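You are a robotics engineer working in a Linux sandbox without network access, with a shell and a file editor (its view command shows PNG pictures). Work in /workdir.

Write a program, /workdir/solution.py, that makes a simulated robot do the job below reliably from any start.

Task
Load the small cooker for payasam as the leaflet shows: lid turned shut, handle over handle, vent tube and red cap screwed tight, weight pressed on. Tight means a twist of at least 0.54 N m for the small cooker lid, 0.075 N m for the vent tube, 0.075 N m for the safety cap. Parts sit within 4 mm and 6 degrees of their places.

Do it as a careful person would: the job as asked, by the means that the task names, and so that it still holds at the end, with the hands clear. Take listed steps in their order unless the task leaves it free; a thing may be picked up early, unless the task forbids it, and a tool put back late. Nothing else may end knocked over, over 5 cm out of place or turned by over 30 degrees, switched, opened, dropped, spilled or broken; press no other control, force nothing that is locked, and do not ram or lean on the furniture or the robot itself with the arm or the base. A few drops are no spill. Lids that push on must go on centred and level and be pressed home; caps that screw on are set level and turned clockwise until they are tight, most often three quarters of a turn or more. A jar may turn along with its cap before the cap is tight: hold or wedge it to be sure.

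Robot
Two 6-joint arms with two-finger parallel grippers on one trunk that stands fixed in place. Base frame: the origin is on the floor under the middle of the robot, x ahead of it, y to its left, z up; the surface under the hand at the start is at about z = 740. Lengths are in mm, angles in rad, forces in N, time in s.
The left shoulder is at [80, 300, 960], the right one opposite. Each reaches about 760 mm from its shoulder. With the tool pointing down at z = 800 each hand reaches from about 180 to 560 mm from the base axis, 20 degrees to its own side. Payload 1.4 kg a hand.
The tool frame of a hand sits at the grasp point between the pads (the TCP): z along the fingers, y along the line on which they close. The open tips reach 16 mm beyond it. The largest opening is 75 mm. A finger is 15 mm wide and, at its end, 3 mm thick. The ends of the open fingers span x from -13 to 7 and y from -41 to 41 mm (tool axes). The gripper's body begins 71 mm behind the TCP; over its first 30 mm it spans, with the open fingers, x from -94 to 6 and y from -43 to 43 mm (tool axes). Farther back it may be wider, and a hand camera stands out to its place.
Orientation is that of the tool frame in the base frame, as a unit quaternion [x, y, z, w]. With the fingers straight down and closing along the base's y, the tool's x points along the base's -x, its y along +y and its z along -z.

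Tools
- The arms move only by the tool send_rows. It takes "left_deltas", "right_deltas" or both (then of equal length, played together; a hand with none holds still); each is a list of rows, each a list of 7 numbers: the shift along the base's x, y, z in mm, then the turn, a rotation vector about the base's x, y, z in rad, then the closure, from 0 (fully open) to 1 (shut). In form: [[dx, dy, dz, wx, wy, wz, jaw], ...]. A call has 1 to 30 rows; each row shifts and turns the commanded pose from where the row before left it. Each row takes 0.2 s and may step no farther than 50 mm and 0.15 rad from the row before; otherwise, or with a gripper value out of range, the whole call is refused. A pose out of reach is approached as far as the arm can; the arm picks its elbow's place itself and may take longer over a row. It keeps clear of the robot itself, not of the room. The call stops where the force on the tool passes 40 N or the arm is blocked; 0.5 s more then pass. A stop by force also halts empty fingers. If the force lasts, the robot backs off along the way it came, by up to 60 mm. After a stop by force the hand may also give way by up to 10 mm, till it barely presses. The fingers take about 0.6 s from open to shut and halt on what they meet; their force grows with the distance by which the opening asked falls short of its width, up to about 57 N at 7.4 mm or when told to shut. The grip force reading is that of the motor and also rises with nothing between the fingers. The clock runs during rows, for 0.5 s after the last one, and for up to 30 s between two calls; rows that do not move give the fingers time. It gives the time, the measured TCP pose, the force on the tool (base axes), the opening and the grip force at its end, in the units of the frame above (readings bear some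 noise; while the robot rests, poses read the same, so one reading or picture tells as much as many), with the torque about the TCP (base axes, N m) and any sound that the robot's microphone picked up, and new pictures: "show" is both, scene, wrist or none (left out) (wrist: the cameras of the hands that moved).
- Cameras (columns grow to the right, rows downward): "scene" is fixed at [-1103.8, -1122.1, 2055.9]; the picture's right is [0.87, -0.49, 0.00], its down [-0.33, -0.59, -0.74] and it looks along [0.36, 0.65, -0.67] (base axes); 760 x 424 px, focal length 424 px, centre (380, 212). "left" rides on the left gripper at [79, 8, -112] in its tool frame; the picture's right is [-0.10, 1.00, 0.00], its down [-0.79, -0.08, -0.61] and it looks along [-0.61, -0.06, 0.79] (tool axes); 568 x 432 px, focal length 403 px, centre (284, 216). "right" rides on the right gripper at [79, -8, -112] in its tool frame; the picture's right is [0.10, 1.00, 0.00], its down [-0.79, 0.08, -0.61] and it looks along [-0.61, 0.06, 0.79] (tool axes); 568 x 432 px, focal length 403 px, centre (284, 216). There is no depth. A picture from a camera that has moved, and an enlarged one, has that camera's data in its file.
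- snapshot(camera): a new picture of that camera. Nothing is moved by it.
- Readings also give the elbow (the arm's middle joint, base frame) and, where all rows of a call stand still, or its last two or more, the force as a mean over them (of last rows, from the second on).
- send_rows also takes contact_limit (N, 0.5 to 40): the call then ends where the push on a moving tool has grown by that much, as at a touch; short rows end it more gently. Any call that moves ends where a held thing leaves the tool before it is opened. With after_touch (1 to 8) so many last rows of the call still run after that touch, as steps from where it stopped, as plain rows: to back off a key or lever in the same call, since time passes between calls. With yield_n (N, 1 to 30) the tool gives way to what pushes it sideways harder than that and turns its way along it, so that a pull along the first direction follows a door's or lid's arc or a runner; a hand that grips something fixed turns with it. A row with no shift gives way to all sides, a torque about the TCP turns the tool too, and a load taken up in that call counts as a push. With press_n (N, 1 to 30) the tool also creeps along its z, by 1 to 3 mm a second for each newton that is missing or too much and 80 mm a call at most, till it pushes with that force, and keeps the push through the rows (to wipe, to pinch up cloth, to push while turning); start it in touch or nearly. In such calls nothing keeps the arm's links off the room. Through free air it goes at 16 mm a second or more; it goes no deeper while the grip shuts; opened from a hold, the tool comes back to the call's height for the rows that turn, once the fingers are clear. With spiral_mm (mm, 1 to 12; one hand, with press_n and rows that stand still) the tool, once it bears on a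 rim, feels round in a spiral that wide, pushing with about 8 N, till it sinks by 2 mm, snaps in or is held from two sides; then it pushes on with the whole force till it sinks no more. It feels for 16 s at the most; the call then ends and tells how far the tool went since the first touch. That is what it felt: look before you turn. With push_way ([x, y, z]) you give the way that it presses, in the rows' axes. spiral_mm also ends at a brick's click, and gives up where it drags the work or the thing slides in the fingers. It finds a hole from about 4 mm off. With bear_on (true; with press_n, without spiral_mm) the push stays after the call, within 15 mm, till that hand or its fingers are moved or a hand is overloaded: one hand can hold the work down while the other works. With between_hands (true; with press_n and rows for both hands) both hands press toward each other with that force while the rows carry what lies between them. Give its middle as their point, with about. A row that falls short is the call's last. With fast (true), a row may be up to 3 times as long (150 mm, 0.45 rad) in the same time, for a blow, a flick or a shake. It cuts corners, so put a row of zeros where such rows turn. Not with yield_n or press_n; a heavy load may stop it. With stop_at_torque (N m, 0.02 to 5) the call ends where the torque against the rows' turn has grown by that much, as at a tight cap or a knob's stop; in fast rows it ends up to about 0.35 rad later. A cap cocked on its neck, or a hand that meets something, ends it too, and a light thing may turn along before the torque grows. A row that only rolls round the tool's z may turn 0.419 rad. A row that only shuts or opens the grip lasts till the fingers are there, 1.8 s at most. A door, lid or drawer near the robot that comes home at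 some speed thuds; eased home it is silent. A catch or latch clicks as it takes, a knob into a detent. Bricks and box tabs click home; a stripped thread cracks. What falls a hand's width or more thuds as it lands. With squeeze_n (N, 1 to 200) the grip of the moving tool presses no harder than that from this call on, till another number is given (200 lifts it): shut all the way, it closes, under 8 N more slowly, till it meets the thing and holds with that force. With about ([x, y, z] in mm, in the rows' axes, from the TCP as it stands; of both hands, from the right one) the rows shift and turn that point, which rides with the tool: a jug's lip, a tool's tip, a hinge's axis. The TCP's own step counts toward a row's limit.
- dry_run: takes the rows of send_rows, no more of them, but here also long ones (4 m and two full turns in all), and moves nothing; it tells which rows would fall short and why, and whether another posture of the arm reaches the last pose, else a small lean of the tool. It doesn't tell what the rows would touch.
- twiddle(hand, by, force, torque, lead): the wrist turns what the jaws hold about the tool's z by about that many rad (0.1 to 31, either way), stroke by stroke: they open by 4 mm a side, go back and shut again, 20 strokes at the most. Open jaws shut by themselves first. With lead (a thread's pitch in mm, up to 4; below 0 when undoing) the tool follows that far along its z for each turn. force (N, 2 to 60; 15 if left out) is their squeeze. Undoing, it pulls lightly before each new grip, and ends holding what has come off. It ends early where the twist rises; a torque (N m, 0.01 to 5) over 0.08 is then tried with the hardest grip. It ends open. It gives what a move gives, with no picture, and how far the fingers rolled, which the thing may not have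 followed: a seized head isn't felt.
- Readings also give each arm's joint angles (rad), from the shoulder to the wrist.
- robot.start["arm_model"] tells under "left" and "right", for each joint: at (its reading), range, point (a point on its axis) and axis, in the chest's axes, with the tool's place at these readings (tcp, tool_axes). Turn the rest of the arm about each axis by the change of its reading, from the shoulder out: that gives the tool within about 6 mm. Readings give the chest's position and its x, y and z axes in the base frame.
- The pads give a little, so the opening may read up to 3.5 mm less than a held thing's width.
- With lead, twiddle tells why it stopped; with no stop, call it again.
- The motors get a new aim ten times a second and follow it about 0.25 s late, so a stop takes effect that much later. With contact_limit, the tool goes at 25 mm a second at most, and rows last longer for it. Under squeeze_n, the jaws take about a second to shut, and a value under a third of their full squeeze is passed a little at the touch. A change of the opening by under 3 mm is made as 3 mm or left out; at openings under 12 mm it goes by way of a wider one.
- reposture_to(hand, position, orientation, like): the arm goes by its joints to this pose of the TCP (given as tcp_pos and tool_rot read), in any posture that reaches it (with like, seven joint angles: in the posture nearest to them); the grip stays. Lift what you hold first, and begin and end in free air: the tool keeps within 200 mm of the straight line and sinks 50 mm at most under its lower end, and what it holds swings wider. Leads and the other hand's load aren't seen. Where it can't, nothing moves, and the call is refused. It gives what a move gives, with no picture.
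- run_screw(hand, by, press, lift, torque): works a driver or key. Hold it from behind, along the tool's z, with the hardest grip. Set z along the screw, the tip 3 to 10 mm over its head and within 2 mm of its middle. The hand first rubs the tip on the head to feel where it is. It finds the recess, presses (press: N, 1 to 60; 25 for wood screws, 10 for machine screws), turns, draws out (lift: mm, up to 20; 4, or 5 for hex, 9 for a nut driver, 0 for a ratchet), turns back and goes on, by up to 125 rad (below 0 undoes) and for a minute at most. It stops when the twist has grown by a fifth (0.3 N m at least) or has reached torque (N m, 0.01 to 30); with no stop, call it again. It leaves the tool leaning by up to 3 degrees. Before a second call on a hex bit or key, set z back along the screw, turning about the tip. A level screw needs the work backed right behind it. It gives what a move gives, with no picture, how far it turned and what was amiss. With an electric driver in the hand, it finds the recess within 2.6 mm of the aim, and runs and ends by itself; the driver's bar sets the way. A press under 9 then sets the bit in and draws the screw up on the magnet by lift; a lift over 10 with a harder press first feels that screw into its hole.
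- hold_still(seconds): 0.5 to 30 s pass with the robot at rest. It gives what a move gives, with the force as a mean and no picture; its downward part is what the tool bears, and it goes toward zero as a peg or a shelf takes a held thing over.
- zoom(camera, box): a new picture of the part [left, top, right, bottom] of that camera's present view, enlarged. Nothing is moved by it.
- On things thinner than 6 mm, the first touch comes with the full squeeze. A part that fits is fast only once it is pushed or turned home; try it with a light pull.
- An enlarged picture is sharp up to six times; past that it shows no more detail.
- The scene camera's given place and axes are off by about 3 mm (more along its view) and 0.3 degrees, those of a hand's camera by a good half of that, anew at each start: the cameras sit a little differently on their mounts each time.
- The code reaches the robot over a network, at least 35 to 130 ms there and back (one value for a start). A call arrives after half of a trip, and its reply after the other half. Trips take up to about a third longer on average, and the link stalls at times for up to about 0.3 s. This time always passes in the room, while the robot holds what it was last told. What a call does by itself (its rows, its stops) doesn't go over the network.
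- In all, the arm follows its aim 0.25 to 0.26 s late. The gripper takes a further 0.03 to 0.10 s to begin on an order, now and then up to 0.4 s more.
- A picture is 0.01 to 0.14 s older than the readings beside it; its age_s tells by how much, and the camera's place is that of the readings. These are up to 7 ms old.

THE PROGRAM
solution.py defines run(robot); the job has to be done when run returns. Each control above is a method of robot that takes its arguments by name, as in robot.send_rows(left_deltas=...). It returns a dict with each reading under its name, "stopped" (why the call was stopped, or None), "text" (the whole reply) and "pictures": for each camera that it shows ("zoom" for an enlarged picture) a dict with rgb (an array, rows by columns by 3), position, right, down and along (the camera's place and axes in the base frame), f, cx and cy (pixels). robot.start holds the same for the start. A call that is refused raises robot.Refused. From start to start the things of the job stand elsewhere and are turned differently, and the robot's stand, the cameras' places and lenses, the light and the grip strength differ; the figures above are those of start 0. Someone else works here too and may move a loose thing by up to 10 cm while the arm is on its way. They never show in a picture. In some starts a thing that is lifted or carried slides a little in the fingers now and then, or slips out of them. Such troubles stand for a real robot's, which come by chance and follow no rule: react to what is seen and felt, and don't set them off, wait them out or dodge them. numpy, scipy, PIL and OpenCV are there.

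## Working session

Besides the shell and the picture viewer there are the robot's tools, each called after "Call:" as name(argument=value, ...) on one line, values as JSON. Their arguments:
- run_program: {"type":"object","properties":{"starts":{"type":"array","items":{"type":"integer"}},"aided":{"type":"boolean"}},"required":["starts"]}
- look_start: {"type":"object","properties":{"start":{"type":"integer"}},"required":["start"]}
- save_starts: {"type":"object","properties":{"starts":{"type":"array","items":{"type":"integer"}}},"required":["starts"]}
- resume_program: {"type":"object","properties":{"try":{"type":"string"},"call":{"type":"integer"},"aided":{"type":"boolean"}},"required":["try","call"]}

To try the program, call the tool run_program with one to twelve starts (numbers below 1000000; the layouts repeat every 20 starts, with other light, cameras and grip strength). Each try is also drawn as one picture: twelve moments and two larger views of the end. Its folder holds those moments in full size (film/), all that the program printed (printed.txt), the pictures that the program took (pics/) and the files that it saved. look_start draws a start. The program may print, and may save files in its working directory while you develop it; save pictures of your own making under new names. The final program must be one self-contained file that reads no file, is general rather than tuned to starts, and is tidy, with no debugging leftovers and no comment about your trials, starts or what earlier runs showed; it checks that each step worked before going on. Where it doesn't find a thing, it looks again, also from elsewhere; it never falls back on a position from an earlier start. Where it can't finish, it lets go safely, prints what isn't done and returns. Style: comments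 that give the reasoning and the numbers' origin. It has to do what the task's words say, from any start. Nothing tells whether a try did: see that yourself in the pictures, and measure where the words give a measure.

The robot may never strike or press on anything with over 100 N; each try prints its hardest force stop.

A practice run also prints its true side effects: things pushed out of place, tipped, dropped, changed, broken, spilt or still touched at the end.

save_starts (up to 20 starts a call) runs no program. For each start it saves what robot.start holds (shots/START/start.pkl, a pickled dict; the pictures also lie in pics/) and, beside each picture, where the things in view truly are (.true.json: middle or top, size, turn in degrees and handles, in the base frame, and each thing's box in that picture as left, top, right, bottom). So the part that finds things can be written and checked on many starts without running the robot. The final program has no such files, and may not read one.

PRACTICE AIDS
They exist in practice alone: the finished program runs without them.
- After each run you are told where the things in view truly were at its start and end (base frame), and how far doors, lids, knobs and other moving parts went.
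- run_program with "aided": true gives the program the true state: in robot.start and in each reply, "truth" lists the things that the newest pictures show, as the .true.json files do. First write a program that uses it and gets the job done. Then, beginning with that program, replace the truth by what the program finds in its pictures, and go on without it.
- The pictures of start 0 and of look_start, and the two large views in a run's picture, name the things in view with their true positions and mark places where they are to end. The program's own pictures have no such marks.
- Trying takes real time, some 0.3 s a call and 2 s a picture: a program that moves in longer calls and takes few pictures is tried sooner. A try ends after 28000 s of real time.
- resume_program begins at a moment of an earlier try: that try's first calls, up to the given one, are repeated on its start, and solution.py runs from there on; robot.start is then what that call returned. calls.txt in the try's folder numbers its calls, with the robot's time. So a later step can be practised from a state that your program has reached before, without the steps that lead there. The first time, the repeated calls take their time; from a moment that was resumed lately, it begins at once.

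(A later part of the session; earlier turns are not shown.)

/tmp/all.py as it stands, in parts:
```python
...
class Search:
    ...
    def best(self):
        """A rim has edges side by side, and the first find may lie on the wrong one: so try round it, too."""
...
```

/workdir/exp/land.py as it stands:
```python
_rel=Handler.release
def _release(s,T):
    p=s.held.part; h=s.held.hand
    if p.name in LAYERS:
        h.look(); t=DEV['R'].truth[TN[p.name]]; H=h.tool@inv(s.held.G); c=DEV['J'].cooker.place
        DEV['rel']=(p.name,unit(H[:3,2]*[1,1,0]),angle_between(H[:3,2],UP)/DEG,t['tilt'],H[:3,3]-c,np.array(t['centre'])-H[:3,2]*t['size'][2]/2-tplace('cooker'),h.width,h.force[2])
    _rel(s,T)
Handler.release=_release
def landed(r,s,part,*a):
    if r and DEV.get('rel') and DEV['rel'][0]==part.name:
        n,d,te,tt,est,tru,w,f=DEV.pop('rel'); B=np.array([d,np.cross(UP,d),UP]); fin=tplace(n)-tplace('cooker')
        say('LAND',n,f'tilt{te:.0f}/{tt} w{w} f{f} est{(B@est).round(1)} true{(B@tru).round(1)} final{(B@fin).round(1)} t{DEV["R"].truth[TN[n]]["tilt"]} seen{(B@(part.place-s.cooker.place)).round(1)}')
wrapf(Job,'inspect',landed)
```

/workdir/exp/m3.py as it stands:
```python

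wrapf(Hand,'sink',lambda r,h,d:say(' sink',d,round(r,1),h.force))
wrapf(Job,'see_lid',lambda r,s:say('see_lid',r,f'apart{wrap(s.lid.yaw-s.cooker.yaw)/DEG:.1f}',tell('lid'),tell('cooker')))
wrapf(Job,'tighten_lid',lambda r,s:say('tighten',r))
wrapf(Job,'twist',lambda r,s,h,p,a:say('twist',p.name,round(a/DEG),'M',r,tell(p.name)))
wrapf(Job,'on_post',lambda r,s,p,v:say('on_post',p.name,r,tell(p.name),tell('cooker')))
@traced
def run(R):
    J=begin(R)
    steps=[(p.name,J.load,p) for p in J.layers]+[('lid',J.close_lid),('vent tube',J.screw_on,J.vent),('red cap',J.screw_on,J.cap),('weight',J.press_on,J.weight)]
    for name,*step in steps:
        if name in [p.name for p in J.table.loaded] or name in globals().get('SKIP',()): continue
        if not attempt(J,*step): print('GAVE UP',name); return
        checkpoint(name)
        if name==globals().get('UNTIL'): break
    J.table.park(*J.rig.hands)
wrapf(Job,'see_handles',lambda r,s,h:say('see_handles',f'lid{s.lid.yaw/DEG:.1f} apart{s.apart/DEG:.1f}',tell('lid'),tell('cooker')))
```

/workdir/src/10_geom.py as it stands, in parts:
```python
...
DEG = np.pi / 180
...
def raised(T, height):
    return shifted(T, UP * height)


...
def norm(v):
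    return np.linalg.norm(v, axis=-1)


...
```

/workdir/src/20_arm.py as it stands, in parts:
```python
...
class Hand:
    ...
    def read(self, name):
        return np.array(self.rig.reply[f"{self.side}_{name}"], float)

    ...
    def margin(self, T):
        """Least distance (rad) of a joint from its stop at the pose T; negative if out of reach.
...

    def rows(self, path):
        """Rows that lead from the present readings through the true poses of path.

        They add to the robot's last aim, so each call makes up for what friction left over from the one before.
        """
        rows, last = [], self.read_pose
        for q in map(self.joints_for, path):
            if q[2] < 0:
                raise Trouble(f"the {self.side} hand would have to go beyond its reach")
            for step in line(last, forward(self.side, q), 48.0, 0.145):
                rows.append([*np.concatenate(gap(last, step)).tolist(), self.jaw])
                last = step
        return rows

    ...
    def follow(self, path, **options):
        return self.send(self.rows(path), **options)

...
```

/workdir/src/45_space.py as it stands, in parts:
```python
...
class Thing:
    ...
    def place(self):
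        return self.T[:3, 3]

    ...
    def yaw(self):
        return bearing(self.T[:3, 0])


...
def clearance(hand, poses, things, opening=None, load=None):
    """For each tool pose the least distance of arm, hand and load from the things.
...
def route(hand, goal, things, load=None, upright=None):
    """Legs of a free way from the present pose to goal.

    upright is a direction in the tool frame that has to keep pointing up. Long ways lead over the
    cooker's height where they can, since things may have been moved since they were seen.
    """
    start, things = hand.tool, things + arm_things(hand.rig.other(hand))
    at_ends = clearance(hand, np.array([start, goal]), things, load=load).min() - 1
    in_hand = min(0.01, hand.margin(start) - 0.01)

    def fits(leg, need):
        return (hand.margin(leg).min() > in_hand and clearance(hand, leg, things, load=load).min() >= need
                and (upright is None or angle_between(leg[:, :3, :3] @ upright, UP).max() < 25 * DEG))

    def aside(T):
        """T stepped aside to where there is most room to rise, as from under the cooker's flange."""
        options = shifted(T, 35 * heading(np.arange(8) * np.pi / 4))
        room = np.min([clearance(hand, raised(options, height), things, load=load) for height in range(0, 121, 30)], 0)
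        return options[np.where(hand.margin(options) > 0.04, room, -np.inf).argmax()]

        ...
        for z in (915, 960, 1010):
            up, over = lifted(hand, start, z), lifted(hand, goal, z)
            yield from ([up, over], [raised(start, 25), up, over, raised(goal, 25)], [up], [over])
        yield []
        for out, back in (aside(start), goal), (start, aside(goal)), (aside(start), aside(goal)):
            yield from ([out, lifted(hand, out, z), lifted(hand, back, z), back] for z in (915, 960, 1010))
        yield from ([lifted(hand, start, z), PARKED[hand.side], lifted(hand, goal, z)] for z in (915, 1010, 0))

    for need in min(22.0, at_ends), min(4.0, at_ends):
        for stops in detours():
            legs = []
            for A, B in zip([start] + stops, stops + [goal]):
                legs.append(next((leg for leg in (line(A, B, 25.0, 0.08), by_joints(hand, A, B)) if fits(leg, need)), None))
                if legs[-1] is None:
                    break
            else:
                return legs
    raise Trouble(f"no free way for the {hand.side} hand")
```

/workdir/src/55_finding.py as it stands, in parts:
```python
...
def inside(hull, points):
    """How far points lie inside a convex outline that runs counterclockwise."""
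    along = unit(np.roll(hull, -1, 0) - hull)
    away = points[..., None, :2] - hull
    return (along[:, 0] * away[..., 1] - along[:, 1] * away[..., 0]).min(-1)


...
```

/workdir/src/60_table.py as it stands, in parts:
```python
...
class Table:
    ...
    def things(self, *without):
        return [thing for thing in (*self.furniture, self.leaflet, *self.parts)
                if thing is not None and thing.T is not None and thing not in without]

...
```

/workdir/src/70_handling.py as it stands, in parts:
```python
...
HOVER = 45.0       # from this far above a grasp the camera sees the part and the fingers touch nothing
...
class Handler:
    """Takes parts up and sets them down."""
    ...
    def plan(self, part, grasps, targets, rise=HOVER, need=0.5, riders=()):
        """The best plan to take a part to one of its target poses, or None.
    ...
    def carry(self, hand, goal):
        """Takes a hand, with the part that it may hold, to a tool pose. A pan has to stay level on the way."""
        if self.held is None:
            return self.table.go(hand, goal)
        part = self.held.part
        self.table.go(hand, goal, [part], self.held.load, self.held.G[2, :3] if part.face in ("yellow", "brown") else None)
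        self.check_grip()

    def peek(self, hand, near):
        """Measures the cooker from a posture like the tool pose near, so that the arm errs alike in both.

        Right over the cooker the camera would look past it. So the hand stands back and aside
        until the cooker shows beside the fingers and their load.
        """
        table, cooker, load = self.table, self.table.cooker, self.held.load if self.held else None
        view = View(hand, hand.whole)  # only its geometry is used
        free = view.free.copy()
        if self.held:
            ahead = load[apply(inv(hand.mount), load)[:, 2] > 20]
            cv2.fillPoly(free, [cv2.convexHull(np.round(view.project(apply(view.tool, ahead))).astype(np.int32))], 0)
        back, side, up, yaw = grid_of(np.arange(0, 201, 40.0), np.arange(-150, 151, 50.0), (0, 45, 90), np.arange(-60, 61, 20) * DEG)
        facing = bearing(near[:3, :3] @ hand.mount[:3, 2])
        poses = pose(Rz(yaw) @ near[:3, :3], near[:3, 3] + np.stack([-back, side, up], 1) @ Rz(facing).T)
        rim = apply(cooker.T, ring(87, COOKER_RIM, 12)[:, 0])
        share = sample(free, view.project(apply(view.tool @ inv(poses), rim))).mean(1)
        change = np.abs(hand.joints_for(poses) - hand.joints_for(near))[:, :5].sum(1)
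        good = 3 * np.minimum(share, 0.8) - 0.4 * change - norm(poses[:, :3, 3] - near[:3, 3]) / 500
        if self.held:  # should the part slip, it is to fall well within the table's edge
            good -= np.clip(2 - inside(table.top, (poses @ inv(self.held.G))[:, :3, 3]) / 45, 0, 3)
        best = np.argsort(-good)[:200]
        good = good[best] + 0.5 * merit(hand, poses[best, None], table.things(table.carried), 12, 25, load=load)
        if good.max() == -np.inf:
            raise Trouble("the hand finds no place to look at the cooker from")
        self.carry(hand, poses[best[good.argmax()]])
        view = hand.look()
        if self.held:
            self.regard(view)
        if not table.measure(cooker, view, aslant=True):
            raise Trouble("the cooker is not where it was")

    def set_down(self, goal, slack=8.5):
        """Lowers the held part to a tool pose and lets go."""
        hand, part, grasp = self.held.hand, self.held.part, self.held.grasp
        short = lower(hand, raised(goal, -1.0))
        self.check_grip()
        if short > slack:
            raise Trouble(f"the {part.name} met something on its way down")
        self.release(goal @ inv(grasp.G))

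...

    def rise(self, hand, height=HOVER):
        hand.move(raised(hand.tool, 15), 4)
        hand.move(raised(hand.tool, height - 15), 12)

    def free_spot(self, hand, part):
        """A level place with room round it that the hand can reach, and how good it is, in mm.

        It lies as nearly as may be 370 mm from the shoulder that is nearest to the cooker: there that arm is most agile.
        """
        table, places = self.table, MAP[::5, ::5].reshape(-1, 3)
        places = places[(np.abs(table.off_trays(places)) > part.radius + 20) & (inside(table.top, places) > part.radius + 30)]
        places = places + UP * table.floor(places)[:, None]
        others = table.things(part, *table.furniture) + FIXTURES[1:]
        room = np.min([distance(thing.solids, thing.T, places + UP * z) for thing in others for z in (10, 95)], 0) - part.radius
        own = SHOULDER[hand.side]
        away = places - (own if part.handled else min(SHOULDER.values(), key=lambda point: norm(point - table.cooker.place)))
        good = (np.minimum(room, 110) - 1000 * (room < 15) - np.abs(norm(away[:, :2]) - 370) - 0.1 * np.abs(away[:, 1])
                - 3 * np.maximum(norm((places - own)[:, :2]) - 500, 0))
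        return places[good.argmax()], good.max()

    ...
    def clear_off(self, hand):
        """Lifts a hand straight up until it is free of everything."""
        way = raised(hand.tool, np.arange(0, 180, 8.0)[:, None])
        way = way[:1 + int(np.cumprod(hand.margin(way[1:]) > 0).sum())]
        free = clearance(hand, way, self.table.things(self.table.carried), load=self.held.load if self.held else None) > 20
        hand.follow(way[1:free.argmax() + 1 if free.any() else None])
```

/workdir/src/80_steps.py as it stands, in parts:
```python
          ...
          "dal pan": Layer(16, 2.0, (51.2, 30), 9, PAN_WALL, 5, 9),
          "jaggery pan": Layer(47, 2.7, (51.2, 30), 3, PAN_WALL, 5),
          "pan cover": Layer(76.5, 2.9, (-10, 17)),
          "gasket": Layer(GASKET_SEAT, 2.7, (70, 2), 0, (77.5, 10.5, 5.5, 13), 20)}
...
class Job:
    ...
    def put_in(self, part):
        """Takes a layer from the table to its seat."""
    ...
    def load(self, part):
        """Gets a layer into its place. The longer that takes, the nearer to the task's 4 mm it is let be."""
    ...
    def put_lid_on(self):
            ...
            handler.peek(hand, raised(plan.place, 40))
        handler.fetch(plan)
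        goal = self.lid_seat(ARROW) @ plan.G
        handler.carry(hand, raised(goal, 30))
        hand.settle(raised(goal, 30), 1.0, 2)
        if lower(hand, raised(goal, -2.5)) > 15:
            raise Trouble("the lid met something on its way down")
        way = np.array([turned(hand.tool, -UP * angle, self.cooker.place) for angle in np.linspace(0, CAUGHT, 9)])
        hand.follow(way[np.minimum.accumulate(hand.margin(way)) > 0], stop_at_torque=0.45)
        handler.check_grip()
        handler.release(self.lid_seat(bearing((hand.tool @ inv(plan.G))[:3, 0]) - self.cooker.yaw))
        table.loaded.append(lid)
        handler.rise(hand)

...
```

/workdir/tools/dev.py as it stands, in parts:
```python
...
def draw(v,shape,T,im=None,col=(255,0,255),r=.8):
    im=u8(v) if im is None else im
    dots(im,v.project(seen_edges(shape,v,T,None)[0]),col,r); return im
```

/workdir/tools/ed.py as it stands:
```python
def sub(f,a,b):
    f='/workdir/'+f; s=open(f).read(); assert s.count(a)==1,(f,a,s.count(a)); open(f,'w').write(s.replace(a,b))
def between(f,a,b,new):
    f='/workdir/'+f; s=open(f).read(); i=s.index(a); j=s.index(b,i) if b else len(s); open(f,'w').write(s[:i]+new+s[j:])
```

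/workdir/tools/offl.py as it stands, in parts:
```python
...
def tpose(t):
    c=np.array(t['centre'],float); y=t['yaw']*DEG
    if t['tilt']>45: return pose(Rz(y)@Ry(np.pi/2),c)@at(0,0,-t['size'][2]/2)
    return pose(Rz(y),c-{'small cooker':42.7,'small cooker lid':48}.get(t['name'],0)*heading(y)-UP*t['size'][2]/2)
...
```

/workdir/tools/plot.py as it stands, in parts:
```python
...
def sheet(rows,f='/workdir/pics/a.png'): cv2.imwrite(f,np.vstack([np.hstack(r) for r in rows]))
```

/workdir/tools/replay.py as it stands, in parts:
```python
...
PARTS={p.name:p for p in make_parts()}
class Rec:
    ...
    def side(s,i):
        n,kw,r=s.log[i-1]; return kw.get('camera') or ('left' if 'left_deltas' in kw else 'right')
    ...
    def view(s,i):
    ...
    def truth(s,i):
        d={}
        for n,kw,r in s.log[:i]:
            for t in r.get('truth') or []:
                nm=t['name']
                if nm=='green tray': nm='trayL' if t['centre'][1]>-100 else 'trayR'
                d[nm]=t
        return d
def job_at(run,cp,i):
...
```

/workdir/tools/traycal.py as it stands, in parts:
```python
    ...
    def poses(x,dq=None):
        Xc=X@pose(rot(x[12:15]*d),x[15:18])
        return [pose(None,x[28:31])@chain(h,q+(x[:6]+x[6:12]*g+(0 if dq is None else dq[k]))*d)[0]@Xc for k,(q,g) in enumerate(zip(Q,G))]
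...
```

```bash
cd /workdir; cat > /tmp/a.py <<'E'
import sys; sys.path.insert(0,'/workdir/tools')
from replay import *
ims=[]
for run,i in (('81',165),('84',201),('71',180),('69',135),('81',301),('72',456)):
    R=Rec('050_start'+run)
    if R.log[i-1][0]!='zoom' and not R.log[i-1][1].get('show'): i-=1
    v=R.view(i); im=u8(v)
    if i<290: 
        c=PARTS['cooker']; draw(v,c.shape,tpose(R.truth(i)['small cooker']),im)
    ims.append(im)
sheet(ims,3,'a',0.7)
E
python3 /tmp/a.py; sed -n '/^def borne_out/,/^def looks_like/p;/^def without_handle/,/^def /p;/^def fit_part/,/^def fit_turned/p' src/55_finding.py | head -70
```

```text
def borne_out(found, least=FOUND, handle=False):
    """Whether a fit is to be trusted. A pot's circles fit at any turn, so a handle in view has to fit, too."""
    far = found.hits[norm((found.points - found.place)[:, :2]) > 97]
    return found.support > least and found.count >= 25 and (far.mean() > 0.25 if len(far) >= (10 if handle else 24) else not handle)


def peaks(score, count, apart):
    """Places on the map of the highest local maxima, with their scores."""
    size = int(apart / CELL) | 1
    i, j = np.nonzero((score == cv2.dilate(score, np.ones((size, size)))) & (score > 0))
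    return [(MAP[i[k], j[k]], score[i[k], j[k]]) for k in np.argsort(-score[i, j])[:count]]


def circle_score(views, radii, z):
    """For each place on the map, how well level circles round it at the height z lie on edges."""
    along, seen = np.zeros(MAP.shape[:2] + (2,), np.float32), np.zeros(MAP.shape[:2], np.float32)
    for view in views:
        uv = view.project(MAP + UP * z)
        free = cv2.erode(sample(view.free, uv), np.ones((3, 3))) * (norm(MAP + UP * z - view.eye) < 650)
        root = np.sqrt(sample(blurred(view.rgb, 1.0), uv) + 4)
        gx, gy = cv2.Scharr(root, -1, 0, 1) / 32, cv2.Scharr(root, -1, 1, 0) / 32
        xx, yy, xy = (gx * gx).sum(2), (gy * gy).sum(2), (gx * gy).sum(2)
        along += np.dstack([xx - yy, 2 * xy]) * (free / (xx + yy + 0.6))[..., None]
        seen += free
    span = np.arange(-100, 101, CELL)
    x, y = np.meshgrid(span, span, indexing="ij")
    band = sum(np.exp(-((np.hypot(x, y) - radius) / 2) ** 2) for radius in radii)
    band, twice = band / band.sum(), 2 * np.arctan2(y, x)
    total = cv2.filter2D(along[..., 0], -1, band * np.cos(twice)) + cv2.filter2D(along[..., 1], -1, band * np.sin(twice))
    return total / (cv2.filter2D(seen, -1, band) + 0.3)


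def face_of(view, centre):
    """What a round thing's face looks like: "yellow", "brown", "holed", "plain" or None."""
    points = centre + np.concatenate([ring(radius, 0, 2.0)[:, 0] for radius in range(20, 47, 3)])
    uv = view.project(points[view.sees(points)])
    if len(uv) < 100:
        return None
    red, green, blue = np.median(sample(view.rgb, uv), 0) + 1
    if blue < 0.65 * red:  # green lies 0.7 of the way from blue to red in dal, 0.35 in jaggery
        return "yellow" if green - blue > 0.53 * (red - blue) else "brown"
    if green > 1.25 * red:
        return None
    # The grid's holes make the brightness vary by 0.3 or more; plain steel stays under 0.15.
    grey, scale = view.rgb.sum(2), view.pixels_per_mm(centre)
    detail = sample(blurred(grey, 1.2 * scale), uv) / (sample(blurred(grey, 4 * scale), uv) + 10)
    return "holed" if np.ptp(np.percentile(detail, (10, 90))) > 0.2 else "plain"


def looks_like(part, view, top):
def fit_part(part, view, guess, shifts, turns, about, hidden=None, shape=None):
    """Fits a part, or another shape that it has in this view."""
    if part.face == "holed":
        return fit_holes(view, guess, shifts, turns, about, hidden)
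    shapes = [shape or part.shape] + ([part.slim] if part.slim and guess[2, 2] < 0.5 else [])
    return max((fit(shape, [view], guess, shifts, turns, about, hidden, 0.25 if part.small else 0.5) for shape in shapes),
               key=lambda found: found.support)


def fit_turned(shape, view, guess, shifts, turns, about, hidden=None):
```

View /workdir/pics/a.png

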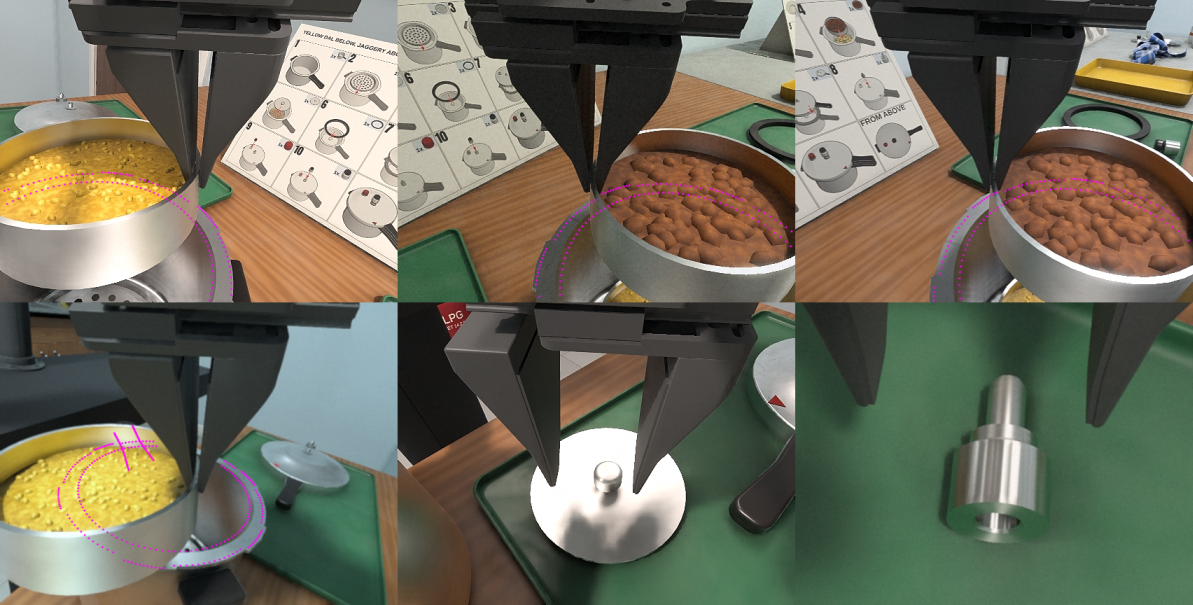

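```bash
cd /workdir; cat > /tmp/a.py <<'E'
import sys; sys.path.insert(0,'/workdir/tools')
from replay import *
import inspect,textwrap
class Stop(Exception): pass
src=open('src/70_handling.py').read(); a=src.index('    def peek'); b=src.index('    def set_down')
code=textwrap.dedent(src[a:b]).replace("self.carry(hand, poses[best[good.argmax()]])","k=best[good.argmax()]; OUT.append(f'sh{share[k]:.2f} ch{change[k]:.1f} in{inside(table.top, (poses @ inv(self.held.G))[k, :3, 3]):.0f} b{back[k]:.0f} s{side[k]:.0f} u{up[k]:.0f} y{yaw[k]/DEG:.0f}'); raise Stop")
for name,new in (('now',None),('A','good = 3 * np.minimum(share, 0.8) - 8 * np.maximum(0.4 - share, 0)')):
  exec(code if new is None else code.replace('good = 3 * np.minimum(share, 0.8)',new)); Handler.peek=peek
  for run,cp,k in (('81','grid',1),('84','dal pan',2),('71','dal pan',2),('69','grid',1),('62','grid',1),('65','dal pan',2),('72','pan cover',4),('87','jaggery pan',3)):
    OUT=[]; R,J=job_at('050_start'+run,cp,Rec('050_start'+run).extra['cp'][cp][0]); t=J.table
    def fetch(plan): J.handler.held=plan; t.carried=plan.part
    J.handler.fetch=fetch
    try: J.put_in(J.layers[k])
    except Stop: pass
    except Exception as e: OUT.append(repr(e)[:60])
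    print(name,run,J.layers[k].name,J.cooker.place[:2].round(),'edge',inside(t.top,J.cooker.place).round(),*OUT)
E
python3 /tmp/a.py
```

```text
now 81 dal pan [ 372. -140.] edge 88.0 sh0.51 ch1.9 in107 b40 s-100 u0 y60
now 84 jaggery pan [ 381. -139.] edge 95.0 sh0.18 ch0.0 in95 b0 s0 u0 y0
now 71 jaggery pan [ 382. -115.] edge 93.0 sh0.18 ch0.0 in92 b0 s0 u0 y0
now 69 dal pan [ 345. -139.] edge 103.0 sh0.47 ch0.7 in103 b80 s0 u0 y20
now 62 dal pan [ 342. -113.] edge 103.0 sh0.49 ch0.5 in132 b120 s50 u0 y-20
now 65 jaggery pan [339. -88.] edge 97.0 sh0.47 ch0.6 in112 b80 s0 u0 y40
now 72 gasket [350. -13.] edge 206.0 sh0.58 ch0.5 in116 b40 s100 u0 y20
now 87 pan cover [370. -70.] edge 84.0 sh0.69 ch0.5 in87 b40 s0 u0 y0
A 81 dal pan [ 372. -140.] edge 88.0 sh0.51 ch1.9 in107 b40 s-100 u0 y60
A 84 jaggery pan [ 381. -139.] edge 95.0 sh0.40 ch1.7 in89 b0 s-100 u0 y60
A 71 jaggery pan [ 382. -115.] edge 93.0 sh0.43 ch0.4 in45 b80 s0 u0 y0
A 69 dal pan [ 345. -139.] edge 103.0 sh0.47 ch0.7 in103 b80 s0 u0 y20
A 62 dal pan [ 342. -113.] edge 103.0 sh0.49 ch0.5 in132 b120 s50 u0 y-20
A 65 jaggery pan [339. -88.] edge 97.0 sh0.47 ch0.6 in112 b80 s0 u0 y40
A 72 gasket [350. -13.] edge 206.0 sh0.58 ch0.5 in116 b40 s100 u0 y20
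A 87 pan cover [370. -70.] edge 84.0 sh0.69 ch0.5 in87 b40 s0 u0 y0
```

```bash
cd /workdir; cat > /tmp/e.py <<'E'
import sys; sys.path.insert(0,'/workdir/tools')
from ed import *
sub('src/70_handling.py','''        good = 3 * np.minimum(share, 0.8) - 0.4 * change - norm(poses[:, :3, 3] - near[:3, 3]) / 500
''','''        good = np.interp(share, (0, 0.4, 0.8), (-3.2, 1.2, 2.4)) - 0.4 * change - norm(poses[:, :3, 3] - near[:3, 3]) / 500
''')
sub('src/70_handling.py','''until the cooker shows beside the fingers and their load.''','''until the cooker shows beside the fingers and their load. Under 0.4 of its rim is too little to go by.''')
between('src/70_handling.py','''    def rise(self, hand''','''    def free_spot''','''    def rise(self, hand, height=HOVER):
        """Draws the fingers straight up, slowly at first."""
        heights = np.array([4, 8, 12, 16, *np.linspace(27, height, int(height / 15)), height])
        hand.follow(hand.within_reach(raised(hand.tool, heights[:, None])))

''')
between('src/70_handling.py','''        way = raised(hand.tool, np.arange(0, 180, 8.0)[:, None])''',None,'''        way = np.array([hand.tool, *hand.within_reach(raised(hand.tool, np.arange(8, 180, 8.0)[:, None]))])
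        free = clearance(hand, way, self.table.things(self.table.carried), load=self.held.load if self.held else None) > 20
        hand.follow(way[1:free.argmax() + 1 if free.any() else None])
''')
sub('src/20_arm.py','''    def rows(self, path):''','''    def within_reach(self, way):
        """The poses of a way up to the first that is out of reach."""
        return way[np.minimum.accumulate(self.margin(way)) > 0]

    def rows(self, path):''')
sub('src/80_steps.py','way[np.minimum.accumulate(hand.margin(way)) > 0]','hand.within_reach(way)')
E
python3 /tmp/e.py; grep -E "^34[0-4] " runs/050_start65/log.txt | cut -c1-420;  grep -E "^41[5-9] " runs/050_start81/log.txt | cut -c1-200
```

```text
340 t752.9 send_rows left {'left_deltas': 1, 'show': 'wrist'} p[210.0, -27.8, 919.6] F[0.2, -0.7, -0.2] M[0.0, 0.02, 0.01] w74.8 g0.0  
341 t754.6 send_rows left {'left_deltas': 1} p[210.1, -27.8, 919.8] F[0.4, 0.3, -0.7] M[-0.01, 0.01, 0.01] w74.8 g0.0  
342 t760.1 send_rows left {'left_deltas': 24} p[328.3, -51.9, 1028.7] F[-3.9, 1.9, -1.7] M[-0.05, -0.11, -0.01] w74.8 g0.0  
343 t760.9 send_rows left {'left_deltas': 1, 'show': 'wrist'} p[328.3, -51.9, 1028.7] F[-3.1, 1.6, -0.9] M[-0.08, -0.11, -0.02] w74.8 g0.1  
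344 t764.2 send_rows left {'left_deltas': 23} p[306.0, 139.4, 1014.2] F[1.1, -0.7, 0.7] M[-0.04, -0.04, 0.02] w74.8 g0.0  left hand out of reach, approached as far as the arm can: row 10 (row 10: joint 4 at its end (1 is at the shoulder); short by 9.0 mm and 0.017 rad)
415 t936.7 send_rows left {'left_deltas': 4, 'contact_limit': 18} p[362.9, -148.7, 921.1] F[1.6, -0.2, 7.5] M[0.09, -0.05, 0.02] w6.8 g52.1  
416 t939.1 send_rows left {'left_deltas': 9, 'stop_at_torque': 0.45} p[365.7, -150.6, 919.9] F[-2.9, 4.1, 1.1] M[0.0, -0.04, 0.13] w6.8 g53.0  
417 t940.1 send_rows left {'left_deltas': 1} p[362.3, -149.4, 919.7] F[0.7, 0.5, 5.9] M[0.03, -0.01, 0.01] w22.5 g0.1  
418 t941.7 send_rows left {'left_deltas': 5} p[365.1, -151.2, 931.9] F[-1.6, 2.4, -0.7] M[-0.03, -0.01, -0.03] w22.8 g0.1  
419 t942.8 send_rows left {'left_deltas': 2} p[365.9, -151.6, 949.3] F[-1.8, 2.0, -0.2] M[0.01, -0.04, 0.01] w22.8 g0.0  
```

```bash
cd /workdir; cat > /tmp/e.py <<'E'
import sys; sys.path.insert(0,'/workdir/tools')
from ed import *
sub('src/45_space.py','''    at_ends = clearance(hand, np.array([start, goal]), things, load=load).min() - 1
    in_hand = min(0.01, hand.margin(start) - 0.01)

    def fits(leg, need):
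        return (hand.margin(leg).min() > in_hand and''','''    ends = np.array([start, goal])
    at_ends = clearance(hand, ends, things, load=load).min() - 1, hand.margin(ends).min() - 0.01

    def fits(leg, need, margin):
        return (hand.margin(leg).min() > margin and''')
sub('src/45_space.py','''    for need in min(22.0, at_ends), min(4.0, at_ends):''','''    for wanted in np.minimum([(22, 0.05), (22, 0.01), (4, 0.01)], at_ends):  # room in mm, and margin of the joints''')
sub('src/45_space.py','if fits(leg, need)), None))','if fits(leg, *wanted)), None))')
E
python3 /tmp/e.py; python3 tools/plans.py 0 3 6 2>&1 | tail -4 | cut -c1-250; ./mk.sh exp/land.py exp/m3.py
```

```text
0 [ 338. -140.] r1.9 r2.4 r2.2 r3.0 r1.5 | lid l1.9 r3.0 r-0.7 | v[245, 235, 215] ----------r1.4 r1.8 r2.4 | r[245, 235, 215] r2.3 | w[245, 235, 215] r0.9 r2.7
3 [338. -70.] l1.9 r2.4 r2.2 l3.0 r1.5 | lid l2.0 l3.0 r-1.0 | v[245, 235, 215] r0.5 r2.4 | r[245, 235, 215] r2.3 | w[245, 235, 210] r2.6 r2.6
6 [ 338. -159.] r1.9 r2.4 r2.2 r3.0 r1.5 | lid l1.8 r3.0 r-0.7 | v[245, 235, 215] r1.0 r2.4 | r[245, 235, 215] r2.3 | w[245, 235, 215] r0.9 r2.7
```

Call:
run_program(starts=[100,103,106,108,110,113,114,115,116,117,118,119], aided=true)

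```text
start 100: the program ran to its end; ended at 1621 s after 697 calls; force stops 0; side effects: none; picture: runs/051_start100/film.png
truly, at the start (base frame, mm): small cooker middle [395.0, -180.0, 801.0], turned 180.0 degrees; cooker grid middle [454.0, 11.0, 753.0], turned 84.0 degrees; dal pan middle [310.0, -365.0, 762.0], turned 90.0 degrees; jaggery pan middle [460.0, -365.0, 762.0], turned 90.0 degrees; pan cover middle [295.0, 29.0, 757.0], turned 84.0 degrees; rubber gasket middle [439.0, -609.0, 749.0], turned -110.0 degrees; small cooker lid middle [397.0, 215.0, 769.0], turned -96.0 degrees; vent tube middle [561.0, -339.0, 750.0], turned 65.0 degrees; safety cap middle [418.0, -455.0, 751.0], turned -110.0 degrees; whistle weight middle [222.0, -461.0, 752.0], turned 89.0 degrees; green tray middle [390.0, 159.0, 746.0], turned -96.0 degrees; green tray middle [385.0, -505.0, 746.0], turned -90.0 degrees
truly, at the end (base frame, mm): small cooker middle [328.0, -101.0, 801.0], turned 114.0 degrees; small cooker lid middle [326.0, -96.0, 877.0], turned 114.0 degrees; vent tube middle [346.0, -140.0, 909.0], turned 0.0 degrees; safety cap middle [366.0, -188.0, 901.0], turned -3.0 degrees; whistle weight middle [346.0, -140.0, 929.0], turned 111.0 degrees; green tray middle [385.0, -505.0, 746.0], turned -90.0 degrees; green tray middle [390.0, 159.0, 746.0], turned -96.0 degrees
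Trouble: the pan cover is not where it was.
Trouble: the vent tube met something on its way down.
Trouble: the fingers did not close on the weight as they should.

start 103: the simulator could not run this start; take another

start 106: the program did not end by itself; ended at 104 s after 43 calls; force stops 0; side effects: none; picture: runs/051_start106/film.png
truly, at the start (base frame, mm): small cooker middle [420.0, -177.0, 801.0], turned 178.0 degrees; cooker grid middle [522.0, 6.0, 753.0], turned 91.0 degrees; dal pan middle [360.0, -365.0, 762.0], turned 90.0 degrees; jaggery pan middle [510.0, -365.0, 762.0], turned 90.0 degrees; pan cover middle [362.0, 3.0, 757.0], turned 91.0 degrees; rubber gasket middle [435.0, -605.0, 749.0], turned 90.0 degrees; small cooker lid middle [437.0, 202.0, 769.0], turned -89.0 degrees; vent tube middle [567.0, -447.0, 754.0], turned 124.0 degrees; safety cap middle [383.0, -451.0, 751.0], turned -130.0 degrees; whistle weight middle [271.0, -458.0, 752.0], turned 80.0 degrees; green tray middle [439.0, 145.0, 746.0], turned -89.0 degrees; green tray middle [435.0, -505.0, 746.0], turned -90.0 degrees
truly, at the end (base frame, mm): small cooker middle [420.0, -177.0, 801.0], turned 178.0 degrees; cooker grid middle [522.0, 6.0, 753.0], turned 91.0 degrees; dal pan middle [360.0, -365.0, 762.0], turned 90.0 degrees; jaggery pan middle [510.0, -365.0, 762.0], turned 90.0 degrees; pan cover middle [362.0, 3.0, 757.0], turned 91.0 degrees; rubber gasket middle [435.0, -605.0, 749.0], turned 90.0 degrees; small cooker lid middle [437.0, 202.0, 769.0], turned -89.0 degrees; vent tube middle [567.0, -447.0, 754.0], turned 124.0 degrees; whistle weight middle [271.0, -458.0, 752.0], turned 80.0 degrees; green tray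 middle [435.0, -505.0, 746.0], turned -90.0 degrees; green tray middle [439.0, 145.0, 746.0], turned -89.0 degrees

start 108: the simulator could not run this start; take another

start 110: the program ran to its end; ended at 1633 s after 607 calls; force stops 1, the hardest at 41 N; side effects: none; picture: runs/051_start110/film.png
truly, at the start (base frame, mm): small cooker middle [404.0, -184.0, 801.0], turned 180.0 degrees; cooker grid middle [533.0, 13.0, 753.0], turned 89.0 degrees; dal pan middle [360.0, -365.0, 762.0], turned 90.0 degrees; jaggery pan middle [510.0, -365.0, 762.0], turned 90.0 degrees; pan cover middle [373.0, 17.0, 757.0], turned 89.0 degrees; rubber gasket middle [435.0, -605.0, 749.0], turned 90.0 degrees; small cooker lid middle [458.0, 212.0, 769.0], turned -91.0 degrees; vent tube middle [607.0, -310.0, 750.0], turned -49.0 degrees; safety cap middle [322.0, -577.0, 751.0], turned -7.0 degrees; whistle weight middle [361.0, -454.0, 756.0], turned 5.0 degrees; green tray middle [456.0, 155.0, 746.0], turned -91.0 degrees; green tray middle [435.0, -505.0, 746.0], turned -90.0 degrees
truly, at the end (base frame, mm): small cooker middle [308.0, -119.0, 801.0], turned 141.0 degrees; pan cover middle [340.0, -147.0, 832.0], turned 89.0 degrees; rubber gasket middle [341.0, -147.0, 861.0], turned -151.0 degrees; small cooker lid middle [319.0, -46.0, 847.0], turned 178.0 degrees; vent tube middle [607.0, -310.0, 750.0], turned -49.0 degrees; safety cap middle [322.0, -577.0, 751.0], turned -7.0 degrees; whistle weight middle [362.0, -457.0, 757.0], turned -85.0 degrees; green tray middle [435.0, -505.0, 746.0], turned -90.0 degrees; green tray middle [457.0, 155.0, 746.0], turned -91.0 degrees
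Trouble: the grid is not where it was.
Trouble: the left hand was stopped on its way (stopped in row 28 (left hand): the held thing left the tool; the commanded pose is now the measured one).
Trouble: the lid is nowhere to be seen.
Trouble: the right hand was stopped on its way (stopped in row 25 (right hand): the force on the tool passed its limit at 41 N (the readings are from after the stop); the commanded pose is now the measured one).
Trouble: the lid is nowhere to be seen.
Trouble: the lid is nowhere to be seen.
Trouble: the lid is nowhere to be seen.
GAVE UP lid

start 113: the program ran to its end; ended at 1689 s after 722 calls; force stops 0; side effects: none; picture: runs/051_start113/film.png
truly, at the start (base frame, mm): small cooker middle [411.0, -81.0, 801.0], turned 177.0 degrees; cooker grid middle [461.0, 107.0, 753.0], turned 85.0 degrees; dal pan middle [310.0, -265.0, 762.0], turned 90.0 degrees; jaggery pan middle [460.0, -265.0, 762.0], turned 90.0 degrees; pan cover middle [302.0, 120.0, 757.0], turned 85.0 degrees; rubber gasket middle [400.0, -507.0, 749.0], turned 96.0 degrees; small cooker lid middle [398.0, 310.0, 769.0], turned -95.0 degrees; vent tube middle [508.0, -378.0, 754.0], turned 140.0 degrees; safety cap middle [304.0, -385.0, 751.0], turned 111.0 degrees; whistle weight middle [214.0, -351.0, 752.0], turned 118.0 degrees; green tray middle [393.0, 253.0, 746.0], turned -95.0 degrees; green tray middle [385.0, -405.0, 746.0], turned -90.0 degrees
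truly, at the end (base frame, mm): small cooker middle [308.0, -46.0, 801.0], turned 141.0 degrees; small cooker lid middle [304.0, -43.0, 877.0], turned 140.0 degrees; vent tube middle [341.0, -73.0, 909.0], turned -129.0 degrees; safety cap middle [381.0, -106.0, 901.0], turned -118.0 degrees; whistle weight middle [341.0, -73.0, 929.0], turned 156.0 degrees; green tray middle [385.0, -405.0, 746.0], turned -90.0 degrees; green tray middle [393.0, 253.0, 746.0], turned -95.0 degrees
Trouble: the grid slipped out of the fingers.

start 114: the program ran to its end; ended at 1570 s after 723 calls; force stops 0; side effects: none; picture: runs/051_start114/film.png
truly, at the start (base frame, mm): small cooker middle [539.0, 12.0, 801.0], turned -180.0 degrees; cooker grid middle [622.0, 205.0, 753.0], turned 92.0 degrees; dal pan middle [460.0, -165.0, 762.0], turned 90.0 degrees; jaggery pan middle [610.0, -165.0, 762.0], turned 90.0 degrees; pan cover middle [462.0, 198.0, 757.0], turned 92.0 degrees; rubber gasket middle [535.0, -405.0, 749.0], turned 90.0 degrees; small cooker lid middle [533.0, 399.0, 769.0], turned -88.0 degrees; safety cap middle [414.0, -367.0, 751.0], turned 132.0 degrees; whistle weight middle [419.0, -289.0, 756.0], turned -3.0 degrees; green tray middle [535.0, -305.0, 746.0], turned -90.0 degrees; green tray middle [536.0, 342.0, 746.0], turned -88.0 degrees
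truly, at the end (base frame, mm): small cooker middle [389.0, 38.0, 801.0], turned 135.0 degrees; small cooker lid middle [386.0, 42.0, 877.0], turned 134.0 degrees; vent tube middle [420.0, 8.0, 909.0], turned 103.0 degrees; safety cap middle [456.0, -29.0, 901.0], turned -134.0 degrees; whistle weight middle [420.0, 8.0, 929.0], turned -49.0 degrees; green tray middle [536.0, 342.0, 746.0], turned -88.0 degrees; green tray middle [535.0, -305.0, 746.0], turned -90.0 degrees

start 115: the program ran to its end; ended at 1849 s after 751 calls; force stops 0; side effects: none; picture: runs/051_start115/film.png
truly, at the start (base frame, mm): small cooker middle [461.0, -82.0, 801.0], turned -179.0 degrees; cooker grid middle [541.0, 96.0, 753.0], turned 90.0 degrees; dal pan middle [360.0, -277.0, 762.0], turned 93.0 degrees; jaggery pan middle [509.0, -269.0, 762.0], turned 93.0 degrees; pan cover middle [381.0, 95.0, 757.0], turned 90.0 degrees; rubber gasket middle [492.0, -505.0, 749.0], turned -158.0 degrees; small cooker lid middle [459.0, 293.0, 769.0], turned -90.0 degrees; vent tube middle [596.0, -363.0, 754.0], turned 23.0 degrees; safety cap middle [399.0, -367.0, 751.0], turned -136.0 degrees; whistle weight middle [329.0, -443.0, 756.0], turned -15.0 degrees; green tray middle [441.0, -413.0, 746.0], turned -87.0 degrees; green tray middle [460.0, 236.0, 746.0], turned -90.0 degrees
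truly, at the end (base frame, mm): small cooker middle [318.0, -34.0, 801.0], turned 123.0 degrees; small cooker lid middle [315.0, -30.0, 877.0], turned 122.0 degrees; vent tube middle [341.0, -70.0, 909.0], turned 21.0 degrees; safety cap middle [369.0, -114.0, 901.0], turned 5.0 degrees; whistle weight middle [341.0, -70.0, 929.0], turned 2.0 degrees; green tray middle [441.0, -413.0, 746.0], turned -87.0 degrees; green tray middle [460.0, 236.0, 746.0], turned -90.0 degrees

start 116: the program did not end by itself; ended at 108 s after 43 calls; force stops 0; side effects: none; picture: runs/051_start116/film.png
truly, at the start (base frame, mm): small cooker middle [395.0, -132.0, 801.0], turned -178.0 degrees; cooker grid middle [514.0, 56.0, 753.0], turned 85.0 degrees; dal pan middle [320.0, -323.0, 762.0], turned 91.0 degrees; jaggery pan middle [470.0, -319.0, 762.0], turned 91.0 degrees; pan cover middle [305.0, 55.0, 757.0], turned 90.0 degrees; rubber gasket middle [438.0, -525.0, 749.0], turned 9.0 degrees; small cooker lid middle [390.0, 275.0, 769.0], turned 0.0 degrees; vent tube middle [471.0, -399.0, 754.0], turned 103.0 degrees; safety cap middle [221.0, -267.0, 747.0], turned -180.0 degrees; whistle weight middle [281.0, -557.0, 756.0], turned -52.0 degrees; green tray middle [385.0, 195.0, 746.0], turned -90.0 degrees; green tray middle [398.0, -461.0, 746.0], turned -89.0 degrees; cooker leaflet middle [704.0, -133.0, 873.0], turned -86.0 degrees
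truly, at the end (base frame, mm): small cooker middle [395.0, -132.0, 801.0], turned -178.0 degrees; cooker grid middle [514.0, 56.0, 753.0], turned 85.0 degrees; dal pan middle [320.0, -323.0, 762.0], turned 91.0 degrees; jaggery pan middle [470.0, -319.0, 762.0], turned 91.0 degrees; pan cover middle [305.0, 55.0, 757.0], turned 90.0 degrees; rubber gasket middle [438.0, -525.0, 749.0], turned 9.0 degrees; small cooker lid middle [390.0, 275.0, 769.0], turned 0.0 degrees; vent tube middle [471.0, -399.0, 754.0], turned 103.0 degrees; safety cap middle [221.0, -267.0, 747.0], turned -180.0 degrees; whistle weight middle [281.0, -557.0, 756.0], turned -52.0 degrees; green tray middle [398.0, -461.0, 746.0], turned -89.0 degrees; yellow tray middle [390.0, -865.0, 757.0], turned -90.0 degrees; green tray middle [385.0, 195.0, 746.0], turned -90.0 degrees

start 117: the simulator could not run this start; take another

start 118: the simulator could not run this start; take another

start 119: the simulator could not run this start; take another
```

```bash
cd /workdir; ls runs | grep 051; for r in 106 116; do echo == $r; ls runs/051_start$r; tail -5 runs/051_start$r/printed.txt | cut -c1-300; tail -4 runs/051_start$r/log.txt | cut -c1-220; tail -3 runs/051_start$r/calls.txt | cut -c1-200; done; free -m; df -h /workdir | tail -1; du -sh runs; ps aux --sort=-%mem | head -5 | cut -c1-150
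```

```text
051_start100
051_start103
051_start106
051_start108
051_start110
051_start113
051_start114
051_start115
051_start116
051_start117
051_start118
051_start119
== 106
calls.txt
film
film.png
log.txt
pics
printed.txt
solution.py
41 t102.9 send_rows right {'right_deltas': 21} p[286.2, -482.6, 807.4] F[-0.4, 0.4, 0.8] M[0.01, 0.02, -0.03] w74.9 g0.1  
42 t103.7 send_rows right {'right_deltas': 1, 'show': 'wrist'} p[285.7, -482.5, 806.6] F[-1.4, 1.4, 0.2] M[0.05, 0.0, 0.02] w74.9 g0.0  
43 zoom {'camera': 'right', 'box': [160, 29, 399, 210]}
# 43  small vent tube
41 102.9 s send_rows
42 103.7 s send_rows
43 103.8 s zoom
== 116
calls.txt
film
film.png
log.txt
pics
printed.txt
solution.py
41 t107.6 send_rows right {'right_deltas': 30} p[265.8, -589.8, 812.2] F[-0.7, 2.1, -0.4] M[0.01, 0.03, 0.0] w74.9 g0.1  
42 t108.4 send_rows right {'right_deltas': 1, 'show': 'wrist'} p[265.8, -589.8, 812.2] F[-0.8, 1.6, 0.3] M[0.0, 0.03, 0.02] w74.9 g0.1  
43 zoom {'camera': 'right', 'box': [173, 36, 408, 215]}
# 43  small vent tube
41 107.6 s send_rows
42 108.4 s send_rows
43 108.4 s zoom
               total        used        free      shared  buff/cache   available
Mem:            3984         308        3736          13         128        3676
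Swap:              0           0           0
/dev/vda        252G   13G   69G  16% /
11G	runs
USER       PID %CPU %MEM    VSZ   RSS TTY      STAT START   TIME COMMAND
root         1  0.3  0.3  67404 14868 ?        S<Ll Jan01   4:01 /process_api --firecracker-init --addr 0.0.0.0:2024 --max-ws-buffer-size 32768 --bloc
agent     2229  0.0  0.1   7112  4228 ?        R    05:49   0:00 ps aux --sort=-%mem
agent     2231  0.0  0.0   7696  3396 ?        S    05:49   0:00 cut -c1-150
```

```bash
cd /workdir; grep -E "^# [0-9]+ (TROUBLE|CHECK)" runs/051_start110/log.txt | cut -c1-130; grep -E "^# [0-9]+ (TROUBLE)" runs/051_start100/log.txt | cut -c1-130
```

```text
# 52 CHECKPOINT survey
# 83 TROUBLE the grid is not where it was
# 163 CHECKPOINT grid
# 211 CHECKPOINT dal pan
# 244 CHECKPOINT jaggery pan
# 276 CHECKPOINT pan cover
# 327 CHECKPOINT gasket
# 351 TROUBLE the left hand was stopped on its way (stopped in row 28 (left hand): the held thing left the tool; the commanded pos
# 394 TROUBLE the lid is nowhere to be seen
# 433 TROUBLE the right hand was stopped on its way (stopped in row 25 (right hand): the force on the tool passed its limit at 41 
# 474 TROUBLE the lid is nowhere to be seen
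# 566 TROUBLE the lid is nowhere to be seen
# 607 TROUBLE the lid is nowhere to be seen
# 223 TROUBLE the pan cover is not where it was
# 397 TROUBLE the vent tube met something on its way down
# 627 TROUBLE the fingers did not close on the weight as they should
```

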